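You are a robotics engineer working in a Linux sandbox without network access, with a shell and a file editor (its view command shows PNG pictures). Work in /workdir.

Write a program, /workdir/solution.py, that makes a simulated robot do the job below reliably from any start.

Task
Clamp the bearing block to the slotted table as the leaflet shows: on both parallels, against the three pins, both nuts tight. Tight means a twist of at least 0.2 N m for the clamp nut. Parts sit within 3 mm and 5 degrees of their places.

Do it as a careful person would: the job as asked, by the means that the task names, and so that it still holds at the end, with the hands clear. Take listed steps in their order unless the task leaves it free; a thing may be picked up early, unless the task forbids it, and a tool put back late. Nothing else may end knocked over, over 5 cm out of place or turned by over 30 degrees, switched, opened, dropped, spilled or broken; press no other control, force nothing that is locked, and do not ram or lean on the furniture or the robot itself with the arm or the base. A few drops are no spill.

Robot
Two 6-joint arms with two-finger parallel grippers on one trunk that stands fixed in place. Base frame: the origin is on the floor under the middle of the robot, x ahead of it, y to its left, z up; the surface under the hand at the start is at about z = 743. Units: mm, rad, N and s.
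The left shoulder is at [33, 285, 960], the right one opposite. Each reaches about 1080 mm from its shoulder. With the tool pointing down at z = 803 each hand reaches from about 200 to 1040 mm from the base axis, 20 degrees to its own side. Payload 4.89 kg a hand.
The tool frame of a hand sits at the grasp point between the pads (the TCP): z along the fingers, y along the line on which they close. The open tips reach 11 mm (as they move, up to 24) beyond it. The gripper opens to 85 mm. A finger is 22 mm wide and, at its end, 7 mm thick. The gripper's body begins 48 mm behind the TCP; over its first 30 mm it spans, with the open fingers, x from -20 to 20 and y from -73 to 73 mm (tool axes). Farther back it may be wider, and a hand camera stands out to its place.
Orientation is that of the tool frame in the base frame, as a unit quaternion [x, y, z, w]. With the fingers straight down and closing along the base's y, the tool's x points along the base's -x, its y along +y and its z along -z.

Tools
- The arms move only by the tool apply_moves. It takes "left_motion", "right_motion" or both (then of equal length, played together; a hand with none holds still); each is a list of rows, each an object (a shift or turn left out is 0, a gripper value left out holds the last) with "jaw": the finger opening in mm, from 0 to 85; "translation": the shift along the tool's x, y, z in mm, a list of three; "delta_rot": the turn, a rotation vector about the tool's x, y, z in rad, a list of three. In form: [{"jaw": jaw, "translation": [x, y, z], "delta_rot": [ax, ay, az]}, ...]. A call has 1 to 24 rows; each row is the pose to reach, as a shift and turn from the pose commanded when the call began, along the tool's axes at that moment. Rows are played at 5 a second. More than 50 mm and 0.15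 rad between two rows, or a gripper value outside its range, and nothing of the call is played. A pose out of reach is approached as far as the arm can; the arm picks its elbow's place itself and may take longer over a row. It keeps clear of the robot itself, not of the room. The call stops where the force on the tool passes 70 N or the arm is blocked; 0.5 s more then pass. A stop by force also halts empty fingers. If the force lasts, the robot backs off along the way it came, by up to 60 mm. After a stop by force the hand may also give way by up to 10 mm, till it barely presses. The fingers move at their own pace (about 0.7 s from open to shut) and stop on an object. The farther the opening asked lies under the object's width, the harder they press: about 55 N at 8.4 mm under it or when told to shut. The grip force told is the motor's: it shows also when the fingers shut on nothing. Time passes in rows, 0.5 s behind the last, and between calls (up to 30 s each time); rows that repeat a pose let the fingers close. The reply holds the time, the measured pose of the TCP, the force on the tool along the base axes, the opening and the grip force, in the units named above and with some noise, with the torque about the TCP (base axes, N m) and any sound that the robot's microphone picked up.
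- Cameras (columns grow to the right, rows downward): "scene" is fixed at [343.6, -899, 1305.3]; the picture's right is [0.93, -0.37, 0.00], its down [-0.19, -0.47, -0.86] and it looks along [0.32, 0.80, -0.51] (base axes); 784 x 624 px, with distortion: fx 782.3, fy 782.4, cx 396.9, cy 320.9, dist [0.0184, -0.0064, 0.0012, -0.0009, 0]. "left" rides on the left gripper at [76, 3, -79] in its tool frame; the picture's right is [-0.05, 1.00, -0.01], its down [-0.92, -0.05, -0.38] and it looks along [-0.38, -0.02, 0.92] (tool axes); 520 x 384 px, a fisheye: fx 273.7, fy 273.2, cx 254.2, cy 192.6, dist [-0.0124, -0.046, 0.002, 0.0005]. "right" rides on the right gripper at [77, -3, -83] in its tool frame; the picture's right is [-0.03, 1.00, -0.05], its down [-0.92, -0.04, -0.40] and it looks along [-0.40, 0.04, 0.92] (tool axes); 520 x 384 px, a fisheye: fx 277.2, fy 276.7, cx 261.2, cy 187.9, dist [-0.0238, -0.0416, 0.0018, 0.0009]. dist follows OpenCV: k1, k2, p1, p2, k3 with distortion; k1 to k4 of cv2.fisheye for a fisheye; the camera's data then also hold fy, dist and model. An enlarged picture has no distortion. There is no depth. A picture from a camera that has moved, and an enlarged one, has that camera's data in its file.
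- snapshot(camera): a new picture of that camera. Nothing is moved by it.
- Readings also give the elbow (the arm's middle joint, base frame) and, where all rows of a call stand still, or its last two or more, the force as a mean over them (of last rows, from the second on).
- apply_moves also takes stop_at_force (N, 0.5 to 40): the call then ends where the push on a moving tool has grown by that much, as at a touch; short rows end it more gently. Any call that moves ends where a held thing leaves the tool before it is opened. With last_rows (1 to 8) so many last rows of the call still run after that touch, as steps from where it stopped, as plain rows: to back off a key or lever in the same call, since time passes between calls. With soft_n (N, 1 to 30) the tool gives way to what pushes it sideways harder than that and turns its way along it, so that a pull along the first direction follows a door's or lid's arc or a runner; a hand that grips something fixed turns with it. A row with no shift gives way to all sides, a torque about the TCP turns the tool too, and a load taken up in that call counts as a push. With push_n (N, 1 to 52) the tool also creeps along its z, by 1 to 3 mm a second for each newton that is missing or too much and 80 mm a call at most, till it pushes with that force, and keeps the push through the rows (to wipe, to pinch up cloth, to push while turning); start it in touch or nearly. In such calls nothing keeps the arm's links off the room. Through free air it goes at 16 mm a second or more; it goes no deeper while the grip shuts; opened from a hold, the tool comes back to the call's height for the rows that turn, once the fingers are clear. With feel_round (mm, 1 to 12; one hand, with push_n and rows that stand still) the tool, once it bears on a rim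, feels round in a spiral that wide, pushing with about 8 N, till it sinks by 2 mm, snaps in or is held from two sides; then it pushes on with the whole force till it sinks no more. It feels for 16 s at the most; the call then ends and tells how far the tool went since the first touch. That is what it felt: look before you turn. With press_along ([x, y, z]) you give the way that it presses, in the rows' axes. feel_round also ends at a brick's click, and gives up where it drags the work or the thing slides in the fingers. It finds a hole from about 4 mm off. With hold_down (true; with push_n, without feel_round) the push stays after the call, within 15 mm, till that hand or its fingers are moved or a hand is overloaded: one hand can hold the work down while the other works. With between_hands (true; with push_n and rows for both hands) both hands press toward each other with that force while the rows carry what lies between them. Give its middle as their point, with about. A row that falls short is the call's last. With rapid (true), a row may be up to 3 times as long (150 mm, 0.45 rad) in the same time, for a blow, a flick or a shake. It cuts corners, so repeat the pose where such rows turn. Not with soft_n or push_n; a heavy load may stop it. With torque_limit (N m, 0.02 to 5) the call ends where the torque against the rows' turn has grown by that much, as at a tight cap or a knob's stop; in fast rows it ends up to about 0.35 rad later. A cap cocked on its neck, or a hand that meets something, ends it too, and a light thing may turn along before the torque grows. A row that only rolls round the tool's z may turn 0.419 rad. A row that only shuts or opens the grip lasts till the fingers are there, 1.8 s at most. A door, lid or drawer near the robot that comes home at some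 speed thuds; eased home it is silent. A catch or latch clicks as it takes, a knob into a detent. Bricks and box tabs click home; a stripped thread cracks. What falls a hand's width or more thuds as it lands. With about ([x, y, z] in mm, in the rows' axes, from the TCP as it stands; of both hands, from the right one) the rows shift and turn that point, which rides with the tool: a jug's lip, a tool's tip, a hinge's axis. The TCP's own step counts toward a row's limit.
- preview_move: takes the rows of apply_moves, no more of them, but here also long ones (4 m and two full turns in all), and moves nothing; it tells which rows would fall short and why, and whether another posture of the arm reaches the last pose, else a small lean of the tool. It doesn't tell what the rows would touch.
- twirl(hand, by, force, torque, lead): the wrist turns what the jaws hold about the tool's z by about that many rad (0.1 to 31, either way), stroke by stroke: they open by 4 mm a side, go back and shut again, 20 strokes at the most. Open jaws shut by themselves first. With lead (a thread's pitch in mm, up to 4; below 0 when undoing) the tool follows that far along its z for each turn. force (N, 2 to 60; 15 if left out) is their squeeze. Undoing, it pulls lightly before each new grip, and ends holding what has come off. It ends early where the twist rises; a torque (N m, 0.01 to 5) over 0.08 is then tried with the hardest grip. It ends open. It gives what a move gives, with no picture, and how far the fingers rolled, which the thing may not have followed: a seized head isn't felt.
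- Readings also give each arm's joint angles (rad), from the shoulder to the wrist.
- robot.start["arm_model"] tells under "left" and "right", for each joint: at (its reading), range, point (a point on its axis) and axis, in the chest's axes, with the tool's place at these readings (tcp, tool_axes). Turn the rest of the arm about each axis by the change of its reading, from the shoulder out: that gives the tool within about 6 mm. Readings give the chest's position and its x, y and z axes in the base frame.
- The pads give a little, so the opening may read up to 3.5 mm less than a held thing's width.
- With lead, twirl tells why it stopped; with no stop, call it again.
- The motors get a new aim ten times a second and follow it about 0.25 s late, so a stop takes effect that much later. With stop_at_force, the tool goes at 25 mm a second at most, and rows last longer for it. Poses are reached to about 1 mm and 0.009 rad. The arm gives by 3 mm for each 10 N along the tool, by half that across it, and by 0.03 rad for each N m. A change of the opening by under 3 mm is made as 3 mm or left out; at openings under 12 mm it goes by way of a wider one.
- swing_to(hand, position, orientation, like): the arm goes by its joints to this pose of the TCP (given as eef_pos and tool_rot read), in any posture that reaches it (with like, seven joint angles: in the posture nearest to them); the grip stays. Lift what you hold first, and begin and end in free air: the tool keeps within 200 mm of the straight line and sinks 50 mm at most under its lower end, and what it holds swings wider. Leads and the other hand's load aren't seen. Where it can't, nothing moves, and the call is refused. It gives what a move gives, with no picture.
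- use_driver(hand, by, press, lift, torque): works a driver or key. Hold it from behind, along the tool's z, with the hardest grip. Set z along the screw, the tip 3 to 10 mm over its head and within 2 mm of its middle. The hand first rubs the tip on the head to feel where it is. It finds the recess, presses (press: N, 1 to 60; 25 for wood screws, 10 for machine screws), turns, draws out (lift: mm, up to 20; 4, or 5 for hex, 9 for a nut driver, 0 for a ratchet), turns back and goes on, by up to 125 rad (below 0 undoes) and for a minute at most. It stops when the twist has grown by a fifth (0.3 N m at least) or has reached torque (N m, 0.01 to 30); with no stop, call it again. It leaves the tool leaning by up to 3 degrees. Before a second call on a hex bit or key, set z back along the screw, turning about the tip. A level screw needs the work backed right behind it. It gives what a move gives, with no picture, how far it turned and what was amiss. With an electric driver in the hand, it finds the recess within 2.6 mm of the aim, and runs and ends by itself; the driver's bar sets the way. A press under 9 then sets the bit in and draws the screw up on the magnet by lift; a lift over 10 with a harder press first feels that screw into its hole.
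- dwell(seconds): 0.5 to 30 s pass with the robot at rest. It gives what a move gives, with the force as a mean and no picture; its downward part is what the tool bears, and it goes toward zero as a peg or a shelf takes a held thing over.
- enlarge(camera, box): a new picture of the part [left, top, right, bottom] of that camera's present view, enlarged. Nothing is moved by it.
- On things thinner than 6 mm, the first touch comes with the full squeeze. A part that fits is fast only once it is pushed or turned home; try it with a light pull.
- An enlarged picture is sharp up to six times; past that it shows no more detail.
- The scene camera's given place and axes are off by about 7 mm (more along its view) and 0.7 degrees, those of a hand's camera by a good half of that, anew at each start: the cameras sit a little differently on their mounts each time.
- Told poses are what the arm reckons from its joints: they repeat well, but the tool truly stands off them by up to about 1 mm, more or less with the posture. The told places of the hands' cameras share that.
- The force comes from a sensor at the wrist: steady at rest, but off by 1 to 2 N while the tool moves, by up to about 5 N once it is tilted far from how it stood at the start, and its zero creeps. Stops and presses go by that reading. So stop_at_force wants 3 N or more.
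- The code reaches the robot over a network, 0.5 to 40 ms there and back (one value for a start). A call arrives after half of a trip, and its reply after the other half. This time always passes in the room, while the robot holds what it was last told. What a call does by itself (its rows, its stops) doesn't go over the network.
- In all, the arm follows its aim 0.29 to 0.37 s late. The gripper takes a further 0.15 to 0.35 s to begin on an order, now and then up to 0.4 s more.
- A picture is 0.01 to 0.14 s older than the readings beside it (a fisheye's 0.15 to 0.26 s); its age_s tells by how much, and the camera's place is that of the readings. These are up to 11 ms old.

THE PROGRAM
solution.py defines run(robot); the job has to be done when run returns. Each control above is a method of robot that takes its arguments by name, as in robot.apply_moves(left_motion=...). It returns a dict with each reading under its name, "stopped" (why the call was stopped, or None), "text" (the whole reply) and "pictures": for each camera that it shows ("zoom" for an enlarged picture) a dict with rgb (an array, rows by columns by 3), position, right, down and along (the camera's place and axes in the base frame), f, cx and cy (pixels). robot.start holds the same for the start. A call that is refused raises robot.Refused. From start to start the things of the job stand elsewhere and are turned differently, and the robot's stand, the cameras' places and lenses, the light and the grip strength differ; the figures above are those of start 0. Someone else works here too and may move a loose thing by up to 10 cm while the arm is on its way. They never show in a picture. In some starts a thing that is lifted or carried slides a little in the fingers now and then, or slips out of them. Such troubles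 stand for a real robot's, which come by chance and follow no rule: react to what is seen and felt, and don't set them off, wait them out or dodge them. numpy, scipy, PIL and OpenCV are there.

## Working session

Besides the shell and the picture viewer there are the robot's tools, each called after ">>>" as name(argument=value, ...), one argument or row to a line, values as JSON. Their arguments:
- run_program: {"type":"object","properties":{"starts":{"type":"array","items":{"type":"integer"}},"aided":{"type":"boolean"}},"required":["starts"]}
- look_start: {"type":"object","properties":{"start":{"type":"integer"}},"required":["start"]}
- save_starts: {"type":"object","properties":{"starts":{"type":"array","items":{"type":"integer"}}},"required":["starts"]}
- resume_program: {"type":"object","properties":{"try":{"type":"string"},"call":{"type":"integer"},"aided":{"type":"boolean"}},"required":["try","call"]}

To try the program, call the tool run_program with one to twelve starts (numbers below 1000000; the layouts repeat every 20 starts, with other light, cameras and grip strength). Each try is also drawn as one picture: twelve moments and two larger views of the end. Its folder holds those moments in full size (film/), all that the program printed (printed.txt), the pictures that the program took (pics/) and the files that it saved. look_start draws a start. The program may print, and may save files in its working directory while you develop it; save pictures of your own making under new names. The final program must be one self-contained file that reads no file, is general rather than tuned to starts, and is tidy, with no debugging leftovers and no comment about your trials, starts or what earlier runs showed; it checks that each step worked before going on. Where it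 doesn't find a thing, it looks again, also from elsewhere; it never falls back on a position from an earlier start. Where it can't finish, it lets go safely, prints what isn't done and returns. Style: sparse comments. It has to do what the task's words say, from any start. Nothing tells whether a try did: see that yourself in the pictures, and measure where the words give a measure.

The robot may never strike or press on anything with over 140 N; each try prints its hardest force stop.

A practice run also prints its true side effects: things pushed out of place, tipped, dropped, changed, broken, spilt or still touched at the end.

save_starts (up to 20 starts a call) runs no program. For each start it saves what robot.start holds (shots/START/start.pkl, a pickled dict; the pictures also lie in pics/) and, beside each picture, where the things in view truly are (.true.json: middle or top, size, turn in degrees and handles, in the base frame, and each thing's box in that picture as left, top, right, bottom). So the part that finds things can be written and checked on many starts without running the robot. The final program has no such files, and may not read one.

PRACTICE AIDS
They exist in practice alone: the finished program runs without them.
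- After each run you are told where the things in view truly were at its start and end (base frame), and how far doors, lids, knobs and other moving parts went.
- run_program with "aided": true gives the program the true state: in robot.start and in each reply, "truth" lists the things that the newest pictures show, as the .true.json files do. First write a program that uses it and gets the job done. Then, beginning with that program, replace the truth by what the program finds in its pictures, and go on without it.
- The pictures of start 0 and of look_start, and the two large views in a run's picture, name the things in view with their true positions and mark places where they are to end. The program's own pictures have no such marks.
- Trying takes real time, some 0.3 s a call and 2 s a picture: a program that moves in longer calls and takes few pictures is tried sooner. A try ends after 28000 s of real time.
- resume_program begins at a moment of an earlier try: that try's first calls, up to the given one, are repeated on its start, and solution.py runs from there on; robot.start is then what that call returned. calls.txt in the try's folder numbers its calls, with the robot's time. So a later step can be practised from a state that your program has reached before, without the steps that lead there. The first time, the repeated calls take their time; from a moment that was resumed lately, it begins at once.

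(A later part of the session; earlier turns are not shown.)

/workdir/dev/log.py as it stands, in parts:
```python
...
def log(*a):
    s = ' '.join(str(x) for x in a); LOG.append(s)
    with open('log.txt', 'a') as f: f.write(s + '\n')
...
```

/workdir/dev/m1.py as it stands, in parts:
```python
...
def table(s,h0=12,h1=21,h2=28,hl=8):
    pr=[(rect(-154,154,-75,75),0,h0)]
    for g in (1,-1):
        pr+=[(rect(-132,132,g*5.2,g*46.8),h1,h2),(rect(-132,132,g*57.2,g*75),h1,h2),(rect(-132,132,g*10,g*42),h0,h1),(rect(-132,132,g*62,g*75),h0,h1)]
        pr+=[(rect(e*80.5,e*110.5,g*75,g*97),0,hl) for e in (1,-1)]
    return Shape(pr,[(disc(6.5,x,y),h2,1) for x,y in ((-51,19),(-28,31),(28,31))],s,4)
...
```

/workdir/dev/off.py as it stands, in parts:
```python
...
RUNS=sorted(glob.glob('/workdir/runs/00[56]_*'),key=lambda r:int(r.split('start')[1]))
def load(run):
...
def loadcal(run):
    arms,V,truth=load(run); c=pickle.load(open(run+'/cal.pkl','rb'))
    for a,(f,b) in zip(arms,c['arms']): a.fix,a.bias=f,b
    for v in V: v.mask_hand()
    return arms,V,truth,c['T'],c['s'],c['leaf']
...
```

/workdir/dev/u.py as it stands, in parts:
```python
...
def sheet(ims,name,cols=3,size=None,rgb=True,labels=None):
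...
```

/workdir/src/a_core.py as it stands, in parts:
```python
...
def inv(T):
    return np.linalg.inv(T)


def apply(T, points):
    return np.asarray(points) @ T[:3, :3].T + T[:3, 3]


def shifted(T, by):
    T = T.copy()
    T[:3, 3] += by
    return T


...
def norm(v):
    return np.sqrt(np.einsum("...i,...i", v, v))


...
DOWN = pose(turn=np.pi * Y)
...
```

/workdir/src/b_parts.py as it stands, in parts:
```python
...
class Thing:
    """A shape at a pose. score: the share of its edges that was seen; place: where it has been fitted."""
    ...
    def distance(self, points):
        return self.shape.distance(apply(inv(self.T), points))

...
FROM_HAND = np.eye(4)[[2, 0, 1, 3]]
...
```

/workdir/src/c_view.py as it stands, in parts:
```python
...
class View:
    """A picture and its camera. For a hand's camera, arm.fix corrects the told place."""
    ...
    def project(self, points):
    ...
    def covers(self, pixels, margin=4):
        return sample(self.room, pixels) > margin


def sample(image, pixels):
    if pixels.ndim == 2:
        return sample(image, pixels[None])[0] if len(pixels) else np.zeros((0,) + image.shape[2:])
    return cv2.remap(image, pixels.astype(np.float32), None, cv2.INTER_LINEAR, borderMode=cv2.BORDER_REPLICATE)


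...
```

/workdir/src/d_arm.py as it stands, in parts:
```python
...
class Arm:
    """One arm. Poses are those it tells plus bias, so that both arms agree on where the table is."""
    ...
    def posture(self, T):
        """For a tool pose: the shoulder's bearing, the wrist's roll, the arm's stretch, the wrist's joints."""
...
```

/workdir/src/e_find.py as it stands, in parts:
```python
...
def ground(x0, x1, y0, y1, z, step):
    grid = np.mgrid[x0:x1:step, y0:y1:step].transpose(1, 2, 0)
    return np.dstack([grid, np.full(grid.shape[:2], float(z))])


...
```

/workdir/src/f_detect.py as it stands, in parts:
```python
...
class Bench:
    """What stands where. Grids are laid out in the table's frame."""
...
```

>>> run_program(
  starts=[12,19,0],
)

```text
start 12: the program ran to its end; ended at 351 s after 201 calls; force stops 0; side effects: none; picture: runs/008_start12/film.png
truly, at the start (base frame, mm): bearing block middle [709.0, -322.0, 751.0], turned 109.0 degrees; stop pin middle [663.0, 301.0, 763.0], turned -60.0 degrees; stop pin middle [744.0, 90.0, 763.0], turned 165.0 degrees; stop pin middle [768.0, -1.0, 763.0], turned -79.0 degrees; tee bolt middle [498.0, 92.0, 776.0], turned -72.0 degrees; ground parallel middle [393.0, 11.0, 748.0], turned -120.0 degrees; stepped packer middle [852.0, 254.0, 764.0], turned -46.0 degrees; slotted strap middle [451.0, -92.0, 747.0], turned -178.0 degrees; tee bolt middle [563.0, -247.0, 776.0], turned -88.0 degrees; ground parallel middle [455.0, 202.0, 748.0], turned -134.0 degrees; stepped packer middle [637.0, -275.0, 764.0], turned -7.0 degrees; slotted strap middle [501.0, -269.0, 747.0], turned -14.0 degrees; clamp nut middle [531.0, 188.0, 748.0], turned 110.0 degrees; clamp nut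 middle [547.0, -363.0, 748.0], turned -41.0 degrees; dowel block middle [687.0, 218.0, 752.0], turned -147.0 degrees; leaflet middle [913.0, -26.0, 874.0], turned -101.0 degrees
truly, at the end (base frame, mm): bearing block middle [801.0, -347.0, 751.0], turned 111.0 degrees; stop pin middle [616.0, -7.0, 776.0], turned -80.0 degrees; stop pin middle [625.0, -32.0, 776.0], turned 165.0 degrees; stop pin middle [618.0, -88.0, 776.0], turned -79.0 degrees; tee bolt middle [598.0, 7.0, 789.0], turned -98.0 degrees; ground parallel middle [607.0, -58.0, 777.0], turned -98.0 degrees; stepped packer middle [852.0, 254.0, 764.0], turned -46.0 degrees; slotted strap middle [451.0, -92.0, 747.0], turned -178.0 degrees; tee bolt middle [582.0, -122.0, 789.0], turned -98.0 degrees; ground parallel middle [575.0, -55.0, 777.0], turned 83.0 degrees; stepped packer middle [637.0, -275.0, 764.0], turned -7.0 degrees; slotted strap middle [501.0, -269.0, 747.0], turned -14.0 degrees; clamp nut middle [531.0, 188.0, 748.0], turned 110.0 degrees; clamp nut middle [547.0, -363.0, 748.0], turned -41.0 degrees; guide pillar middle [612.0, -596.0, 794.0], turned -62.0 degrees; guide pillar middle [637.0, -643.0, 794.0], turned -62.0 degrees
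the block is no longer where it was
Traceback (most recent call last):
  File "solution.py", line 1428, in run
    _run(Spy(robot))
    ~~~~^^^^^^^^^^^^
  File "solution.py", line 1354, in run
    Job(robot).do()
    ~~~~~~~~~~~~~^^
  File "solution.py", line 1340, in do
    self.fill([place for place in step if not place.thing])
    ~~~~~~~~~^^^^^^^^^^^^^^^^^^^^^^^^^^^^^^^^^^^^^^^^^^^^^^
  File "solution.py", line 1304, in fill
    hop = self.planner.detour(loose[0])
                              ~~~~~^^^
IndexError: list index out of range

calls 201 pics 77 real 328

start 19: the program ran to its end; ended at 858 s after 317 calls; force stops 0; side effects: none; picture: runs/008_start19/film.png
truly, at the start (base frame, mm): bearing block middle [704.0, -321.0, 748.0], turned -20.0 degrees; stop pin middle [679.0, 184.0, 759.0], turned 141.0 degrees; stop pin middle [835.0, 118.0, 759.0], turned 118.0 degrees; stop pin middle [543.0, 71.0, 759.0], turned 108.0 degrees; tee bolt middle [633.0, 117.0, 772.0], turned -92.0 degrees; ground parallel middle [826.0, -379.0, 745.0], turned -2.0 degrees; stepped packer middle [459.0, 72.0, 760.0], turned -171.0 degrees; slotted strap middle [475.0, -158.0, 744.0], turned 92.0 degrees; tee bolt middle [523.0, -196.0, 772.0], turned -116.0 degrees; ground parallel middle [428.0, -91.0, 745.0], turned 81.0 degrees; stepped packer middle [765.0, -214.0, 760.0], turned -104.0 degrees; slotted strap middle [515.0, 11.0, 744.0], turned 127.0 degrees; clamp nut middle [612.0, 227.0, 745.0], turned 88.0 degrees; clamp nut middle [608.0, -420.0, 745.0], turned -8.0 degrees; dowel block middle [753.0, 202.0, 749.0], turned -88.0 degrees
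truly, at the end (base frame, mm): bearing block middle [637.0, -85.0, 790.0], turned 82.0 degrees; stop pin middle [670.0, -63.0, 772.0], turned 127.0 degrees; stop pin middle [663.0, -118.0, 772.0], turned 127.0 degrees; tee bolt middle [644.0, -21.0, 786.0], turned -101.0 degrees; ground parallel middle [651.0, -89.0, 773.0], turned 82.0 degrees; stepped packer middle [650.0, 17.0, 788.0], turned 82.0 degrees; slotted strap middle [626.0, -157.0, 806.0], turned -98.0 degrees; tee bolt middle [627.0, -149.0, 786.0], turned -99.0 degrees; ground parallel middle [620.0, -85.0, 773.0], turned 83.0 degrees; stepped packer middle [622.0, -191.0, 788.0], turned -98.0 degrees; slotted strap middle [645.0, -16.0, 806.0], turned 82.0 degrees; clamp nut middle [627.0, -149.0, 819.0], turned 68.0 degrees; clamp nut middle [644.0, -21.0, 819.0], turned 150.0 degrees; die spring middle [511.0, -576.0, 761.0], turned -146.0 degrees
calls 317 pics 112 real 814

start 0: the program ran to its end; ended at 773 s after 327 calls; force stops 0; side effects: none; picture: runs/008_start0/film.png
truly, at the start (base frame, mm): bearing block middle [831.0, -288.0, 754.0], turned -15.0 degrees; stop pin middle [710.0, 297.0, 765.0], turned 15.0 degrees; stop pin middle [768.0, 244.0, 765.0], turned -179.0 degrees; stop pin middle [640.0, 154.0, 765.0], turned 120.0 degrees; tee bolt middle [766.0, 141.0, 779.0], turned -96.0 degrees; ground parallel middle [651.0, 233.0, 751.0], turned 47.0 degrees; stepped packer middle [879.0, -81.0, 766.0], turned -59.0 degrees; slotted strap middle [538.0, 14.0, 750.0], turned 122.0 degrees; tee bolt middle [730.0, -281.0, 779.0], turned -54.0 degrees; ground parallel middle [574.0, -96.0, 751.0], turned 122.0 degrees; stepped packer middle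 [542.0, -228.0, 766.0], turned 114.0 degrees; slotted strap middle [753.0, -389.0, 750.0], turned 30.0 degrees; clamp nut middle [713.0, 367.0, 751.0], turned -63.0 degrees; clamp nut middle [757.0, -515.0, 751.0], turned -17.0 degrees; leaflet middle [1041.0, -155.0, 876.0], turned -91.0 degrees; die spring middle [729.0, -596.0, 768.0], turned -99.0 degrees
truly, at the end (base frame, mm): bearing block middle [739.0, -53.0, 798.0], turned 90.0 degrees; stop pin middle [771.0, -25.0, 779.0], turned 16.0 degrees; stop pin middle [771.0, -83.0, 779.0], turned 179.0 degrees; stop pin middle [758.0, 0.0, 779.0], turned 119.0 degrees; tee bolt middle [738.0, 13.0, 793.0], turned -91.0 degrees; ground parallel middle [721.0, -54.0, 780.0], turned -90.0 degrees; stepped packer middle [738.0, 56.0, 796.0], turned 90.0 degrees; slotted strap middle [737.0, 22.0, 815.0], turned 90.0 degrees; tee bolt middle [738.0, -115.0, 794.0], turned 87.0 degrees; stepped packer middle [738.0, -163.0, 796.0], turned -90.0 degrees; slotted strap middle [738.0, -127.0, 815.0], turned -89.0 degrees; clamp nut middle [711.0, 365.0, 751.0], turned -65.0 degrees; clamp nut middle [738.0, -115.0, 828.0], turned 149.0 degrees; dowel block middle [858.0, 208.0, 755.0], turned -106.0 degrees
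a part slipped out of the fingers
a part slipped out of the fingers
^^^^^^^^^^^^^^^^^^
  File "solution.py", line 1166, in search
    found = self.tour(arm, [(spot, 0.9 * np.sin(angle), distance)])
  File "solution.py", line 1109, in tour
    self.travel(T, jaw=85)
    ~~~~~~~~~~~^^^^^^^^^^^
  File "solution.py", line 1090, in travel
    return arm.go(*route, target, jaw=jaw, step=30 if self.held else 45)
           ~~~~~~^^^^^^^^^^^^^^^^^^^^^^^^^^^^^^^^^^^^^^^^^^^^^^^^^^^^^^^
  File "solution.py", line 592, in go
    raise Trouble(f"the {self.name} arm did not get there: {stopped}")
<run_path>.Trouble: the left arm did not get there: stopped in row 9 (left hand): the arm was blocked (forearm on something outside); the commanded pose is now the measured one

calls 327 pics 120 real 725
```

```bash
cd /workdir
awk '/TAKE bolt/{f=1} f' runs/008_start19/log.txt | grep -v 'take<take\|let_go<fill\|use<' | sed 's/  */ /g; s/\[ /[/g' | cut -c1-330
```

```text
TAKE bolt right cost 1 [123.7 -96.5 34.1] -> [63.9 0.0 13.0] lean 0/0 open 24/24 t=186
 fit22 locate bolt d [0.2 -0.0 0.0] r [0.0 0.0 -0.5] score 0.73 at [123.9 -96.5 34.1]
 fit23 locate bolt d [0.1 0.0 0.0] r [0.0 0.0 -1.1] score 0.77 at [124.0 -96.5 34.1]
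 fit24 locate bolt d [-0.3 -0.0 0.0] r [0.0 0.0 3.0] score 0.70 at [123.7 -96.6 34.1]
#125 set_jaw<take r [124.1 -96.8 68.4] F [0.4 0.5 0.1] o 7.6 
 fit25 check_hold bolt d [0.3 -0.4 -0.0] r [-0.0 -0.3 -0.2] score 0.86 at 
#128 sight<set_bolt r [147.6 -0.3 106.6] F [-0.1 0.5 -1.1] o 7.6 
 fit26 check_hold bolt d [0.1 0.0 0.0] r [0.0 -0.2 -0.4] score 0.81 at 
 fit27 sight table d [0.0 -0.2 0.0] r [0.0 0.0 -0.0] score 0.92 at 
#130 lower<set_bolt r 5 [146.8 -1.2 85.0] F [0.2 0.4 -0.3] o 7.6 
#131 lower<set_bolt r 5 [147.2 -0.2 81.3] F [0.2 -0.5 0.5] o 7.6 TOUCH
#132 set_bolt<fill r 14 [63.9 -0.9 81.4] F [3.3 -0.7 -1.1] o 7.6 
#133 set_jaw<let_go r [63.9 -1.2 81.2] F [0.5 -0.4 -0.7] o 24.0 
 fit28 locate bolt d [0.2 0.2 0.0] r [0.0 0.0 0.2] score 0.60 at [64.2 0.2 47.0]
TAKE bolt left cost 5 [-201.8 -28.7 34.1] -> [-63.9 -0.0 13.0] lean 0/0 open 24/24 t=222
 fit29 locate bolt d [0.5 -0.2 0.0] r [0.0 0.0 0.3] score 0.84 at [-201.4 -28.9 34.1]
 fit30 locate bolt d [-0.2 -0.1 0.0] r [0.0 0.0 0.5] score 0.89 at [-201.6 -29.0 34.1]
 fit31 locate bolt d [0.2 0.1 0.0] r [0.0 0.0 -0.1] score 0.88 at [-201.4 -29.0 34.1]
#143 set_jaw<take l [-201.8 -28.9 70.2] F [-0.2 0.1 0.4] o 7.6 
 fit32 check_hold bolt d [0.1 -0.1 -0.0] r [0.0 -0.2 0.0] score 0.89 at 
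#146 sight<set_bolt l [-147.8 0.4 108.1] F [-0.8 0.7 -0.5] o 7.6 
 fit33 check_hold bolt d [0.1 0.2 -0.0] r [-0.0 0.0 0.0] score 0.81 at 
 fit34 sight table d [-0.3 -0.1 0.0] r [0.0 0.0 -0.0] score 0.84 at 
#148 lower<set_bolt l 5 [-147.7 0.7 87.5] F [-1.0 0.6 -0.6] o 7.6 
#149 lower<set_bolt l 5 [-147.4 0.8 82.9] F [-0.1 0.4 0.8] o 7.6 TOUCH
#150 set_bolt<fill l 14 [-64.2 0.3 83.2] F [0.1 0.2 0.3] o 7.6 
#151 set_jaw<let_go l [-64.2 0.3 83.2] F [-0.6 0.5 0.2] o 24.0 
 fit35 locate bolt d [0.5 0.6 0.0] r [0.0 0.0 1.1] score 0.52 at [-63.4 0.6 47.0]
TAKE parallel left cost 13 [32.2 -204.6 7.0] -> [-0.0 -16.0 28.0] lean 0/0 open 28/28 t=255
 fit36 locate parallel d [0.0 -0.1 0.0] r [0.0 0.0 -0.2] score 0.97 at [32.2 -204.7 7.0]
 fit37 locate parallel d [0.2 0.1 0.0] r [0.0 0.0 -0.0] score 0.97 at [32.4 -204.6 7.0]
 fit38 locate parallel d [-0.1 -0.2 0.0] r [0.0 0.0 -0.0] score 0.96 at [32.4 -204.8 7.0]
#160 set_jaw<take l [32.2 -204.4 28.5] F [-0.9 0.2 0.1] o 12.0 
 fit39 check_hold parallel d [0.2 -0.0 0.0] r [-0.0 -0.5 -0.0] score 0.94 at 
#163 sight<fill l [0.7 -15.6 90.4] F [-1.0 0.4 -0.6] o 12.0 
 fit40 check_hold parallel d [-0.1 -0.1 -0.0] r [-0.0 -0.0 0.2] score 0.85 at 
 fit41 sight table d [-0.7 0.4 0.0] r [0.0 0.0 0.1] score 0.83 at 
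#165 lower<fill l 6 [-0.3 -14.9 60.2] F [-0.9 0.8 -0.3] o 12.0 
#166 lower<fill l 6 [0.0 -14.8 56.5] F [-0.5 0.1 0.8] o 12.0 TOUCH
#167 set_jaw<let_go l [0.0 -14.8 56.5] F [-0.6 0.0 0.9] o 28.1 
 fit42 locate parallel d [0.3 0.9 0.0] r [0.0 0.0 0.4] score 0.90 at [0.3 -15.0 35.0]
TAKE parallel right cost 42 [264.7 227.9 7.0] -> [0.0 16.0 28.0] lean 0/0 open 28/22 t=284
 fit43 locate parallel d [-0.5 -0.4 0.0] r [0.0 0.0 -0.0] score 0.97 at [264.2 227.4 7.0]
 fit44 locate parallel d [0.1 0.1 0.0] r [0.0 0.0 -0.1] score 0.98 at [264.3 227.5 7.0]
 fit45 locate parallel d [-0.3 -0.0 0.0] r [0.0 0.0 0.1] score 0.98 at [264.0 227.5 7.0]
#177 set_jaw<take r [264.0 226.9 26.7] F [-0.6 -0.4 1.3] o 12.0 
 fit46 check_hold parallel d [-0.0 -0.4 0.0] r [0.0 -0.9 -0.2] score 0.94 at 
#180 sight<fill r [0.6 15.7 90.6] F [-0.1 -0.2 -0.4] o 12.0 
 fit47 check_hold parallel d [-0.0 -0.0 0.0] r [0.0 -0.1 0.0] score 0.83 at 
 fit48 sight table d [0.3 -0.1 0.0] r [0.0 0.0 0.0] score 0.88 at 
#182 lower<fill r 6 [0.4 15.3 59.6] F [0.6 -0.6 -0.4] o 12.0 
#183 lower<fill r 6 [0.1 16.1 55.1] F [0.2 0.8 0.6] o 12.0 TOUCH
#184 set_jaw<let_go r [0.9 15.7 55.0] F [0.6 0.3 -0.3] o 22.1 
 fit49 locate parallel d [0.6 0.1 0.0] r [0.0 0.0 -0.2] score 0.92 at [0.6 16.0 35.0]
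TAKE block right cost 0 [223.6 99.5 10.0] -> [-0.0 0.0 41.9] lean 0/0 open 66/66 t=311
 fit50 locate block d [-0.4 -0.2 0.0] r [0.0 0.0 0.1] score 0.98 at [223.2 99.3 10.0]
 fit51 locate block d [-0.1 -0.1 0.0] r [0.0 0.0 -0.0] score 0.97 at [223.2 99.1 10.0]
 fit52 locate block d [-0.1 -0.0 0.0] r [0.0 0.0 0.0] score 0.96 at [223.1 99.1 10.0]
#193 set_jaw<take r [223.4 99.2 24.6] F [-0.4 0.6 2.5] o 49.6 
 fit53 check_hold block d [-0.1 -0.4 -0.1] r [0.0 -0.4 0.0] score 0.96 at 
#196 sight<set_block r [-0.3 -0.5 111.6] F [-0.3 0.4 -2.3] o 49.6 
 fit54 check_hold block d [0.0 -0.0 -0.0] r [-0.0 -0.0 -0.1] score 0.88 at 
 fit55 sight table d [0.4 -0.0 -0.0] r [0.0 0.0 -0.0] score 0.79 at 
#198 set_block<fill r 6 [2.9 -3.0 68.3] F [0.2 0.1 -2.6] o 49.6 
#199 set_block<fill r 5 [2.6 1.0 68.0] F [-0.4 0.7 -2.8] o 49.6 TOUCH
#200 set_block<fill r 5 [-1.7 1.1 68.3] F [0.0 -1.1 -1.3] o 49.6 TOUCH
#201 set_block<fill r 8 [-1.6 1.0 66.5] F [-0.5 -0.4 0.9] o 49.6 TOUCH
#202 set_jaw<let_go r [-2.4 1.2 66.4] F [0.4 -0.8 0.2] o 66.5 
 fit56 locate block d [-1.4 1.2 0.0] r [0.0 0.0 -0.3] score 0.89 at [-1.4 1.2 51.9]
TAKE packer left cost 1 [-134.1 -195.4 22.0] -> [-104.9 0.0 28.0] lean 0/0 open 42/42 t=346
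 fit57 locate packer d [0.0 0.3 0.0] r [0.0 0.0 0.1] score 0.86 at [-134.0 -195.1 22.0]
 fit58 locate packer d [-0.1 -0.3 0.0] r [0.0 0.0 0.2] score 0.87 at [-134.1 -195.4 22.0]
 fit59 locate packer d [-0.2 0.2 0.0] r [0.0 0.0 -0.1] score 0.97 at [-134.3 -195.2 22.0]
#212 set_jaw<take l [-133.3 -198.5 36.6] F [-1.0 0.0 0.7] o 25.9 
 fit60 check_hold packer d [-0.1 -0.2 -0.0] r [0.0 0.3 -0.0] score 0.99 at 
#215 sight<fill l [-108.9 0.9 98.8] F [-1.1 0.3 -2.2] o 25.9 
 fit61 check_hold packer d [-0.1 -0.1 -0.0] r [-0.0 -0.6 0.0] score 0.98 at 
 fit62 sight table d [-0.4 -0.0 0.0] r [0.0 0.0 -0.1] score 0.86 at 
#217 lower<fill l 6 [-109.2 0.7 68.2] F [-0.4 0.6 -1.7] o 25.9 
#218 lower<fill l 6 [-109.2 0.6 64.6] F [-0.8 0.4 -1.4] o 25.9 TOUCH
#219 set_jaw<let_go l [-109.2 0.6 64.6] F [-0.8 0.4 0.8] o 42.8 
 fit63 locate packer d [-0.4 0.3 0.0] r [0.0 0.0 -0.1] score 0.77 at [-105.3 0.3 49.9]
TAKE packer right cost 2 [109.3 146.0 22.0] -> [104.9 -0.0 28.0] lean 0/0 open 42/42 t=374
 fit64 locate packer d [-0.3 -0.1 0.0] r [0.0 0.0 0.2] score 0.85 at [109.0 145.9 22.0]
 fit65 locate packer d [-0.2 0.2 0.0] r [0.0 0.0 0.3] score 0.74 at [108.9 146.2 22.0]
 fit66 locate packer d [0.2 -0.1 0.0] r [0.0 0.0 -0.5] score 0.90 at [109.1 146.1 22.0]
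#229 set_jaw<take r [112.4 145.3 35.7] F [0.3 -0.8 0.0] o 25.9 
 fit67 check_hold packer d [-0.4 -0.3 -0.0] r [-0.0 0.3 -0.0] score 0.85 at 
#232 sight<fill r [109.2 -0.7 98.9] F [-0.4 -0.3 -2.6] o 25.9 
 fit68 check_hold packer d [0.1 0.0 -0.0] r [0.0 -0.7 -0.1] score 0.92 at 
 fit69 sight table d [0.1 0.1 0.0] r [0.0 0.0 0.0] score 0.90 at 
#234 lower<fill r 6 [108.1 -0.1 67.9] F [-0.6 -0.8 -3.0] o 25.9 
#235 lower<fill r 6 [108.2 -0.1 63.9] F [0.4 -0.4 -1.4] o 25.9 TOUCH
#236 set_jaw<let_go r [108.2 -0.1 63.9] F [0.2 -0.7 0.1] o 42.8 
 fit70 locate packer d [0.6 0.6 0.0] r [0.0 0.0 0.1] score 0.76 at [105.4 0.6 49.9]
TAKE strap left cost 1 [-80.5 -132.4 6.0] -> [-71.9 0.0 61.9] lean 0/0 open 40/40 t=400
 fit71 locate strap d [-0.0 0.2 0.0] r [0.0 0.0 0.2] score 0.88 at [-80.6 -132.2 6.0]
 fit72 locate strap d [0.2 -0.1 0.0] r [0.0 0.0 -0.0] score 0.93 at [-80.4 -132.3 6.0]
 fit73 locate strap d [-0.3 0.0 0.0] r [0.0 0.0 -0.3] score 0.95 at [-80.7 -132.3 6.0]
#246 set_jaw<take l [-82.4 -134.0 27.9] F [-0.7 0.8 1.3] o 24.0 
 fit74 check_hold strap d [0.1 -0.2 0.0] r [0.0 -0.1 0.2] score 0.96 at 
#249 set_over_bolt<fill l [-75.0 26.7 122.6] F [-1.0 0.7 -0.1] o 24.0 
 fit75 check_hold strap d [-0.0 0.1 -0.0] r [0.0 -0.2 -0.3] score 0.91 at 
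 fit76 locate bolt d [-0.3 -0.3 0.0] r [0.0 0.0 0.1] score 0.48 at [-63.7 0.3 47.0]
#251 set_over_bolt<fill l [-74.8 0.5 123.1] F [-0.7 0.7 -0.8] o 24.0 
#252 lower<set_over_bolt l 6 [-74.6 0.5 112.0] F [-0.5 0.4 -0.7] o 24.0 
#253 lower<set_over_bolt l 6 [-74.7 0.9 90.0] F [-0.2 1.3 1.5] o 24.0 TOUCH
#254 set_jaw<let_go l [-74.7 0.9 90.0] F [-0.8 1.0 1.2] o 40.0 
 fit77 locate strap d [0.0 0.5 0.0] r [0.0 0.0 0.1] score 0.94 at [-71.9 0.5 67.9]
TAKE strap right cost 4 [91.9 -148.9 6.0] -> [71.9 0.0 61.9] lean 0/0 open 40/40 t=426
 fit78 locate strap d [0.5 -0.8 0.0] r [0.0 0.0 0.2] score 0.82 at [92.4 -149.7 6.0]
 fit79 locate strap d [-0.4 0.2 0.0] r [0.0 0.0 -0.0] score 0.95 at [92.0 -149.5 6.0]
 fit80 locate strap d [0.1 0.1 0.0] r [0.0 0.0 0.1] score 0.97 at [92.1 -149.4 6.0]
#264 set_jaw<take r [89.6 -150.3 26.3] F [0.6 0.1 0.6] o 24.0 
 fit81 check_hold strap d [0.4 -0.3 -0.0] r [0.0 -0.3 -0.1] score 0.98 at 
#267 set_over_bolt<fill r [74.7 -32.8 128.4] F [-0.2 0.1 -2.2] o 24.0 
#268 set_over_bolt<fill r [73.8 -26.6 121.3] F [0.1 -0.6 -1.0] o 24.0 
 fit82 check_hold strap d [0.1 0.1 0.0] r [0.0 -0.2 0.1] score 0.87 at 
 fit83 locate bolt d [-0.1 -0.3 0.0] r [0.0 0.0 0.3] score 0.82 at [64.1 -0.1 47.0]
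#270 set_over_bolt<fill r [74.5 -0.6 121.5] F [-0.8 0.4 -1.8] o 24.0 
#271 lower<set_over_bolt r 6 [74.7 -0.8 110.2] F [0.0 0.3 -1.4] o 24.0 
#272 lower<set_over_bolt r 6 [73.6 -0.5 88.4] F [0.8 -0.6 -0.1] o 24.0 TOUCH
#273 set_jaw<let_go r [73.6 -0.5 88.4] F [0.9 -0.3 -0.4] o 40.0 
 fit84 locate strap d [-0.5 -0.0 0.0] r [0.0 0.0 -0.2] score 0.87 at [71.4 -0.0 67.9]
TAKE nut right cost 0 [334.4 17.7 7.0] -> [-63.9 -0.0 73.9] lean 0/0 open 44/44 t=459
 fit85 locate nut d [-0.2 -0.0 0.0] r [0.0 0.0 -0.0] score 0.82 at [334.2 17.7 7.0]
 fit86 locate nut d [-0.2 0.0 0.0] r [0.0 0.0 -0.0] score 0.96 at [334.0 17.7 7.0]
 fit87 locate nut d [-0.1 -0.1 0.0] r [0.0 0.0 -0.0] score 0.96 at [333.9 17.6 7.0]
#282 set_jaw<take r [334.0 18.1 28.0] F [-0.8 0.9 -0.4] o 27.6 
 fit88 check_hold nut d [0.1 -0.4 0.0] r [-0.0 0.7 0.0] score 1.00 at 
#285 set_over_bolt<fill r [-64.2 -27.5 124.0] F [0.1 0.0 -0.2] o 27.6 
 fit89 check_hold nut d [-0.0 -0.1 0.0] r [-0.0 0.4 0.0] score 0.93 at 
 fit90 locate bolt d [0.6 -0.2 0.0] r [0.0 0.0 -0.1] score 0.81 at [-62.8 0.3 47.0]
#287 set_over_bolt<fill r [-62.9 -0.4 123.5] F [0.2 0.5 -0.6] o 27.6 
#288 lower<set_over_bolt r 6 [-63.6 -0.2 112.8] F [0.1 0.2 -0.4] o 27.6 
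#289 lower<set_over_bolt r 6 [-63.5 -0.1 108.6] F [-0.2 -0.4 0.2] o 27.6 TOUCH
#290 fill<do r twirl {'by': 31, 'torque': 0.4, 'lead': 1.25} [-63.6 -0.0 106.6] F [-0.2 -0.5 0.1] o 41.5 
 TEXT fingers rolled: 19.373 | strokes: 7
#291 fill<do r twirl {'by': 31, 'torque': 0.4, 'lead': 1.25} [-65.2 -0.6 104.2] F [-0.4 0.3 -1.0] o 41.5 
 TEXT fingers rolled: 15.708 | strokes: 6
#292 fill<do r twirl {'by': 31, 'torque': 0.4, 'lead': 1.25} [-66.2 0.2 104.6] F [0.2 -0.7 -1.4] o 41.5 the twist at the wrist rose to the torque asked for
 TEXT fingers rolled: 1.833 | strokes: 3 | stopped: the twist at the wrist rose to the torque asked for
#293 set_jaw<let_go r [-66.2 0.2 104.6] F [0.2 -0.6 -1.3] o 44.9 
 fit91 locate nut d [-1.8 -0.5 0.0] r [0.0 0.0 -0.0] score 0.80 at [-65.7 -0.5 80.9]
TAKE nut left cost 5 [-306.9 -64.8 7.0] -> [63.9 0.0 73.9] lean 0/0 open 44/44 t=634
 fit92 locate nut d [-0.2 -0.3 0.0] r [0.0 0.0 -0.0] score 0.74 at [-307.1 -65.1 7.0]
 fit93 locate nut d [-0.2 0.2 0.0] r [0.0 0.0 -0.0] score 0.94 at [-307.3 -65.0 7.0]
 fit94 locate nut d [-0.3 -0.2 0.0] r [0.0 0.0 -0.0] score 0.96 at [-307.5 -65.2 7.0]
#303 set_jaw<take l [-307.4 -64.6 28.9] F [-0.9 0.3 1.2] o 28.1 
 fit95 check_hold nut d [-0.2 -0.3 0.0] r [-0.0 -0.3 0.0] score 1.00 at 
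#306 set_over_bolt<fill l [64.0 27.7 124.8] F [-1.0 0.4 1.3] o 28.1 
 fit96 check_hold nut d [-0.3 0.0 0.0] r [0.0 0.9 0.0] score 0.98 at 
 fit97 locate bolt d [0.9 0.1 0.0] r [0.0 0.0 0.0] score 0.73 at [65.1 0.3 47.0]
#308 set_over_bolt<fill l [64.0 0.9 124.8] F [-0.3 0.1 0.4] o 28.1 
#309 lower<set_over_bolt l 6 [64.9 1.1 113.0] F [-0.6 0.5 0.7] o 28.1 
#310 lower<set_over_bolt l 6 [64.9 1.0 109.9] F [-1.0 0.7 2.4] o 28.1 TOUCH
#311 fill<do l twirl {'by': 31, 'torque': 0.4, 'lead': 1.25} [62.4 0.3 108.0] F [-0.8 0.6 0.5] o 41.2 
 TEXT fingers rolled: 17.279 | strokes: 7
#312 fill<do l twirl {'by': 31, 'torque': 0.4, 'lead': 1.25} [62.4 0.7 106.0] F [-0.4 0.5 1.2] o 41.5 
 TEXT fingers rolled: 15.708 | strokes: 6
#313 fill<do l twirl {'by': 31, 'torque': 0.4, 'lead': 1.25} [61.9 1.0 106.2] F [-0.6 0.3 0.9] o 41.5 the twist at the wrist rose to the torque asked for
 TEXT fingers rolled: 3.979 | strokes: 4 | stopped: the twist at the wrist rose to the torque asked for
#314 set_jaw<let_go l [61.9 1.0 106.2] F [-0.1 0.5 0.8] o 44.9 
 fit98 locate nut d [-1.2 0.4 0.0] r [0.0 0.0 -0.0] score 0.89 at [62.7 0.4 80.9]
```

View /workdir/runs/008_start19/film.png

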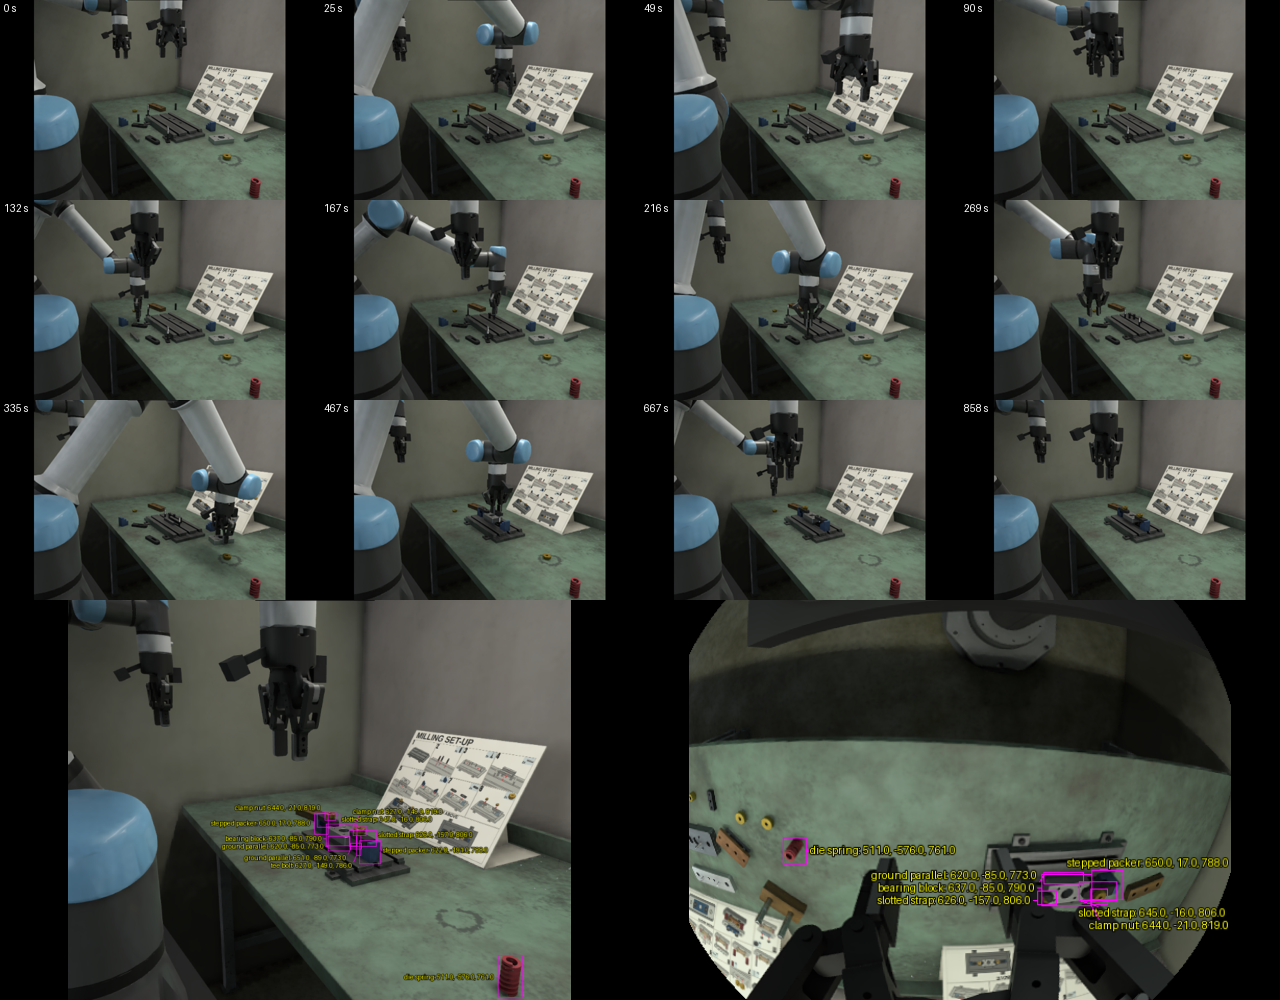

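```bash
cd /workdir && cat > dev/lg.sh <<'EOF'
#!/bin/sh
# usage: lg.sh runglob pattern nlines
awk "/$2/{f=1} f" /workdir/runs/$1/log.txt | sed 's/  */ /g; s/\[ /[/g' | cut -c1-${4:-200} | head -${3:-40}
EOF
chmod +x dev/lg.sh; sh dev/lg.sh 008_start12 'TAKE block' 14; echo; grep -n 'TAKE\|SLIP\|DETECT\|blocked' runs/008_start0/log.txt | sed 's/  */ /g; s/\[ /[/g'| cut -c1-220; tail -42 runs/008_start0/log.txt | head -14 | sed 's/  */ /g; s/\[ /[/g'| cut -c1-200; python3 -m dev.show '008_start12' v190 v193 v195 v197 v199 v201
```

```text
TAKE block right cost 1 [248.8 151.2 10.1] -> [-0.0 0.0 42.5] lean 0/0 open 67/67 t=307
#187 use<take l [-322.8 -283.3 309.9] F [0.2 -0.2 -0.2] o 22.0 
#188 take<take r [248.8 151.2 128.1] F [-1.2 -0.5 -1.6] o 66.4 
 fit50 locate block d [0.3 -0.6 0.0] r [0.0 0.0 0.1] score 0.86 at [249.1 150.6 10.1]
#190 take<take r 7 [249.2 150.1 51.9] F [-0.8 -0.6 -0.4] o 66.4 
 fit51 locate block d [1.1 1.1 0.0] r [0.0 0.0 -1.6] score 0.01 at [250.2 151.7 10.1]
#192 tour<search r [230.1 277.3 187.3] F [-0.9 -0.5 -0.8] o 85.2 
#194 tour<search r [125.1 179.5 186.2] F [-0.7 -0.6 -1.0] o 85.2 
#196 tour<search r [178.8 84.0 186.4] F [0.2 0.3 -0.5] o 85.2 
#198 tour<search r [327.5 106.9 186.7] F [-1.0 0.1 -1.0] o 85.2 
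#200 tour<search r [358.9 213.4 186.7] F [-0.5 -0.1 -0.6] o 85.2 
DETECT scale 1.012 [590.0 -57.3 740.5] yaw -97.1 packer [211 74 22] up1.0 0.87
Traceback (most recent call last):
 File "solution.py", line 1428, in run

42:DETECT scale 1.043 [737.3 -53.2 742.9] yaw -90.0 dowel block [-262 120 11] up1.0 0.97; block [234 93 10] up1.0 0.92; strap [335 15 6] up1.0 0.91; strap [-68 -200 6] up1.0 0.89; packer [175 -196 23] up1.0 0.82; packer 
43:TAKE pin left cost 5 [-208.4 -97.8 21.5] -> [-53.2 19.8 13.6] lean 0/0 open 29/29 t=95
62:TAKE pin left cost 6 [-350.3 -28.1 21.5] -> [-29.2 32.3 13.6] lean 0/0 open 29/29 t=132
80:TAKE pin left cost 8 [-297.8 29.5 21.5] -> [29.2 32.3 13.6] lean 0/0 open 29/29 t=156
98:TAKE bolt right cost 2 [227.1 -7.3 35.6] -> [66.7 0.0 13.6] lean 0/0 open 24/24 t=188
118:TAKE bolt left cost 9 [-195.5 27.6 35.6] -> [-66.7 0.0 13.6] lean 0/0 open 24/24 t=226
138:TAKE parallel left cost 15 [-286.8 -87.3 7.3] -> [0.0 -16.7 29.2] lean 0/0 open 29/29 t=261
157:TAKE parallel left cost 31 [42.5 -163.8 7.3] -> [0.0 16.7 29.2] lean 0/0 open 29/23 t=295
175:TAKE block right cost 6 [234.1 93.1 10.4] -> [0.0 0.0 43.8] lean 0/0 open 68/68 t=318
185:#196 take<take r 30 [234.2 94.3 45.0] F [-0.1 0.0 -0.4] o 41.7 stopped in row 7 SLIPPED
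191:DETECT scale 1.043 [737.3 -53.2 742.9] yaw -90.0 block [224 97 10] up1.0 0.94; strap [335 15 6] up1.0 0.96
192:TAKE block right cost 6 [224.3 96.7 10.4] -> [0.0 0.0 43.8] lean 0/0 open 68/68 t=345
212:TAKE packer right cost 3 [174.6 -195.9 22.9] -> [109.5 0.0 29.2] lean 0/0 open 43/43 t=378
231:TAKE packer right cost 15 [27.0 140.8 22.9] -> [-109.5 0.0 29.2] lean 0/0 open 43/43 t=411
250:TAKE strap left cost 4 [-67.7 -200.3 6.3] -> [-75.1 0.0 64.6] lean 0/0 open 41/41 t=441
270:TAKE strap right cost 14 [334.9 15.1 6.3] -> [75.1 0.0 64.6] lean 0/0 open 41/41 t=468
290:TAKE nut right cost 1 [461.1 19.6 7.3] -> [66.7 0.0 77.2] lean 0/0 open 45/45 t=496
315:TAKE nut left cost 4 [-421.0 -25.6 7.3] -> [-66.7 0.0 77.2] lean 0/0 open 45/45 t=710
325:#324 take<take l 30 [-420.1 -24.5 48.3] F [0.0 -1.0 0.1] o 0.0 stopped in row 7 SLIPPED
327:#327 tour<search l [-475.0 51.9 184.4] F [-0.3 0.0 -0.5] o 85.2 stopped in row 9 (left hand): the arm was blocked (forearm on something outside); the commanded pose is now the measured one
372:<run_path>.Trouble: the left arm did not get there: stopped in row 9 (left hand): the arm was blocked (forearm on something outside); the commanded pose is now the measured one
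 ~~~~~~~~~^^^^^^^^^^^^^^^^^^^^^^^^^^^^^^^^^^^^^^^^^^^^^^
 File "solution.py", line 1310, in fill
 self.take(hop)
 ~~~~~~~~~^^^^^
 File "solution.py", line 1417, in take
 return _take(self, hop)
 File "solution.py", line 1214, in take
 if arm.feel(shifted(arm.aim, 20 * Z), 30, step=5):
 ~~~~~~~~^^^^^^^^^^^^^^^^^^^^^^^^^^^^^^^^^^^^^^
 File "solution.py", line 596, in feel
 return bool(self.move([target], None, step, stop_at_force=force))
 ~~~~~~~~~^^^^^^^^^^^^^^^^^^^^^^^^^^^^^^^^^^^^^^^^^^^
 File "solution.py", line 583, in move
 stopped = self.play(poses + poses[-1:] * 2, jaw, **options)
```

View /workdir/v/a.png

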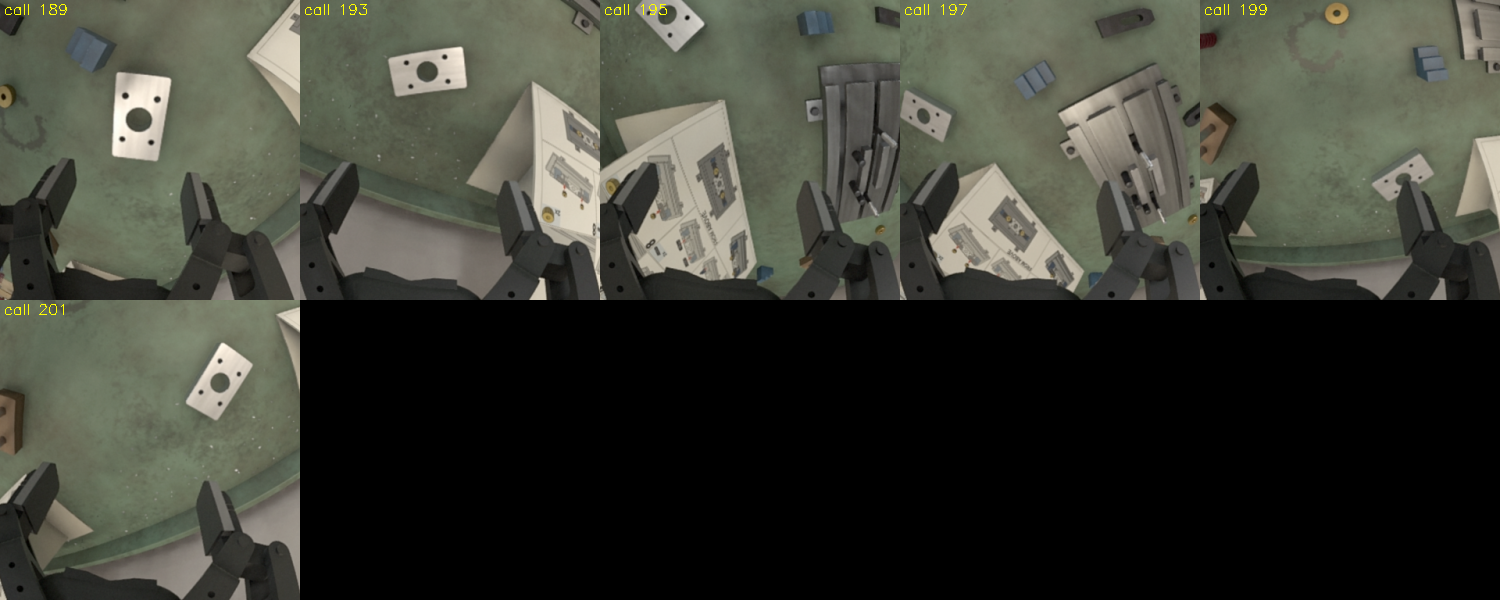

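```bash
cd /workdir && cat >> dev/off.py <<'EOF'
def loaddev(g):
    run=glob.glob('/workdir/runs/'+g)[0]; d=pickle.load(open(run+'/dev.pkl','rb'))
    class R: start=d['start']
    arms={n:Arm(R,n) for n in ('left','right')}; V=[]
    for n,a in arms.items(): a.fix,a.bias,a.mount=d['arms'][n]
    for v in d['views']:
        t=v['told']; a=arms[v['arm']]; a.reading=dict(a.reading); a.reading[a.name+'_opening']=v['opening']
        w=View(dict(rgb=v['rgb'],right=t[:3,0],down=t[:3,1],along=t[:3,2],position=t[:3,3],f=v['focal'][0],fy=v['focal'][1],cx=v['centre'][0]+.5,cy=v['centre'][1]+.5,model=v['model'],dist=v['dist']),a); w.call=v['call']; V.append(w)
    B=None
    if d['bench']:
        T,s,L,th=d['bench']; B=Bench(T,s,L@inv(FROM_HAND)); B.things=[Thing(k,B.shapes[k],P) for k,P in th]
        for t in B.things: t.place=B.table.distance(t.middle*[1,1,0]+[0,0,B.height+5])<0 or None
    return list(arms.values()),V,B,d
EOF
cat > dev/t7.py <<'EOF'
exec(open('dev/off.py').read())
ims=[]
for run in RUNS:
    if run.split('start')[1] not in ('0','2','7','17','18','12'): continue
    arms,V,truth,T,s,Lf=loadcal(run)
    g=apply(T,ground(-760,760,-300,520,0,2.5)); st=[]
    for v in V[2:]:
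        px=v.project(g); c=sample(v.rgb,px).astype(float); c[~v.covers(px,6)|(norm((g-v.eye)[...,:2])>480)]=np.nan; st.append(c)
    im=np.nan_to_num(np.nanmedian(st,0)).astype(np.uint8).transpose(1,0,2)[::-1].copy()
    for x in (-600,600): im[::4,int((x+760)/2.5)]=(255,255,0)
    im[int((520-400)/2.5),::4]=(255,255,0); ims.append(im)
    a=arms[0]; print(run[-7:],'survey: min x of left joints',min(apply(inv(T),a.posture(v.tool)[3])[:,0].min() for v in V if v.arm is a).round(),'base',apply(inv(T),a.base))
sheet(ims,'a',3)
arms,V,B,d=loaddev('008_start0'); a=arms[0]
print(apply(inv(B.table.T),a.posture(shifted(DOWN,apply(B.table.T,(-475,52,184))))[3]),a.offset,a.length,a.wrist_link,a.hand_length,arms[1].offset)
print(np.array(d['start']['arm_model']['left']['point']),np.array(d['start']['arm_model']['left']['axis'])[1])
EOF
python3 -W ignore -m dev.t7
```

```text
_start0 survey: min x of left joints -534.0 base [-472.54 -678.06  217.69]
_start2 survey: min x of left joints -515.0 base [-354.63 -596.02  218.98]
_start7 survey: min x of left joints -513.0 base [-365.83 -651.46  226.52]
start12 survey: min x of left joints -514.0 base [-406.48 -586.11  220.53]
start17 survey: min x of left joints -524.0 base [-378.96 -736.56  219.73]
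start18 survey: min x of left joints -526.0 base [-436.2  -794.    224.91]
[[-475.     52.    426.05]
 [-456.35  -46.24  426.05]
 [-587.97  -71.23  426.05]] -133.971 816.9347174261949 99.99726999999999 242.04906 133.97492999999997
[[ 60.  420.    0. ]
 [ 32.6 284.8   0. ]
 [ 32.6 284.8   0. ]
 [ 73.9 410.  424.7]
 [455.2 332.6 377.2]
 [430.  208.2 377.2]
 [527.9 188.3 277.2]] [0.2  0.98 0.  ]
```

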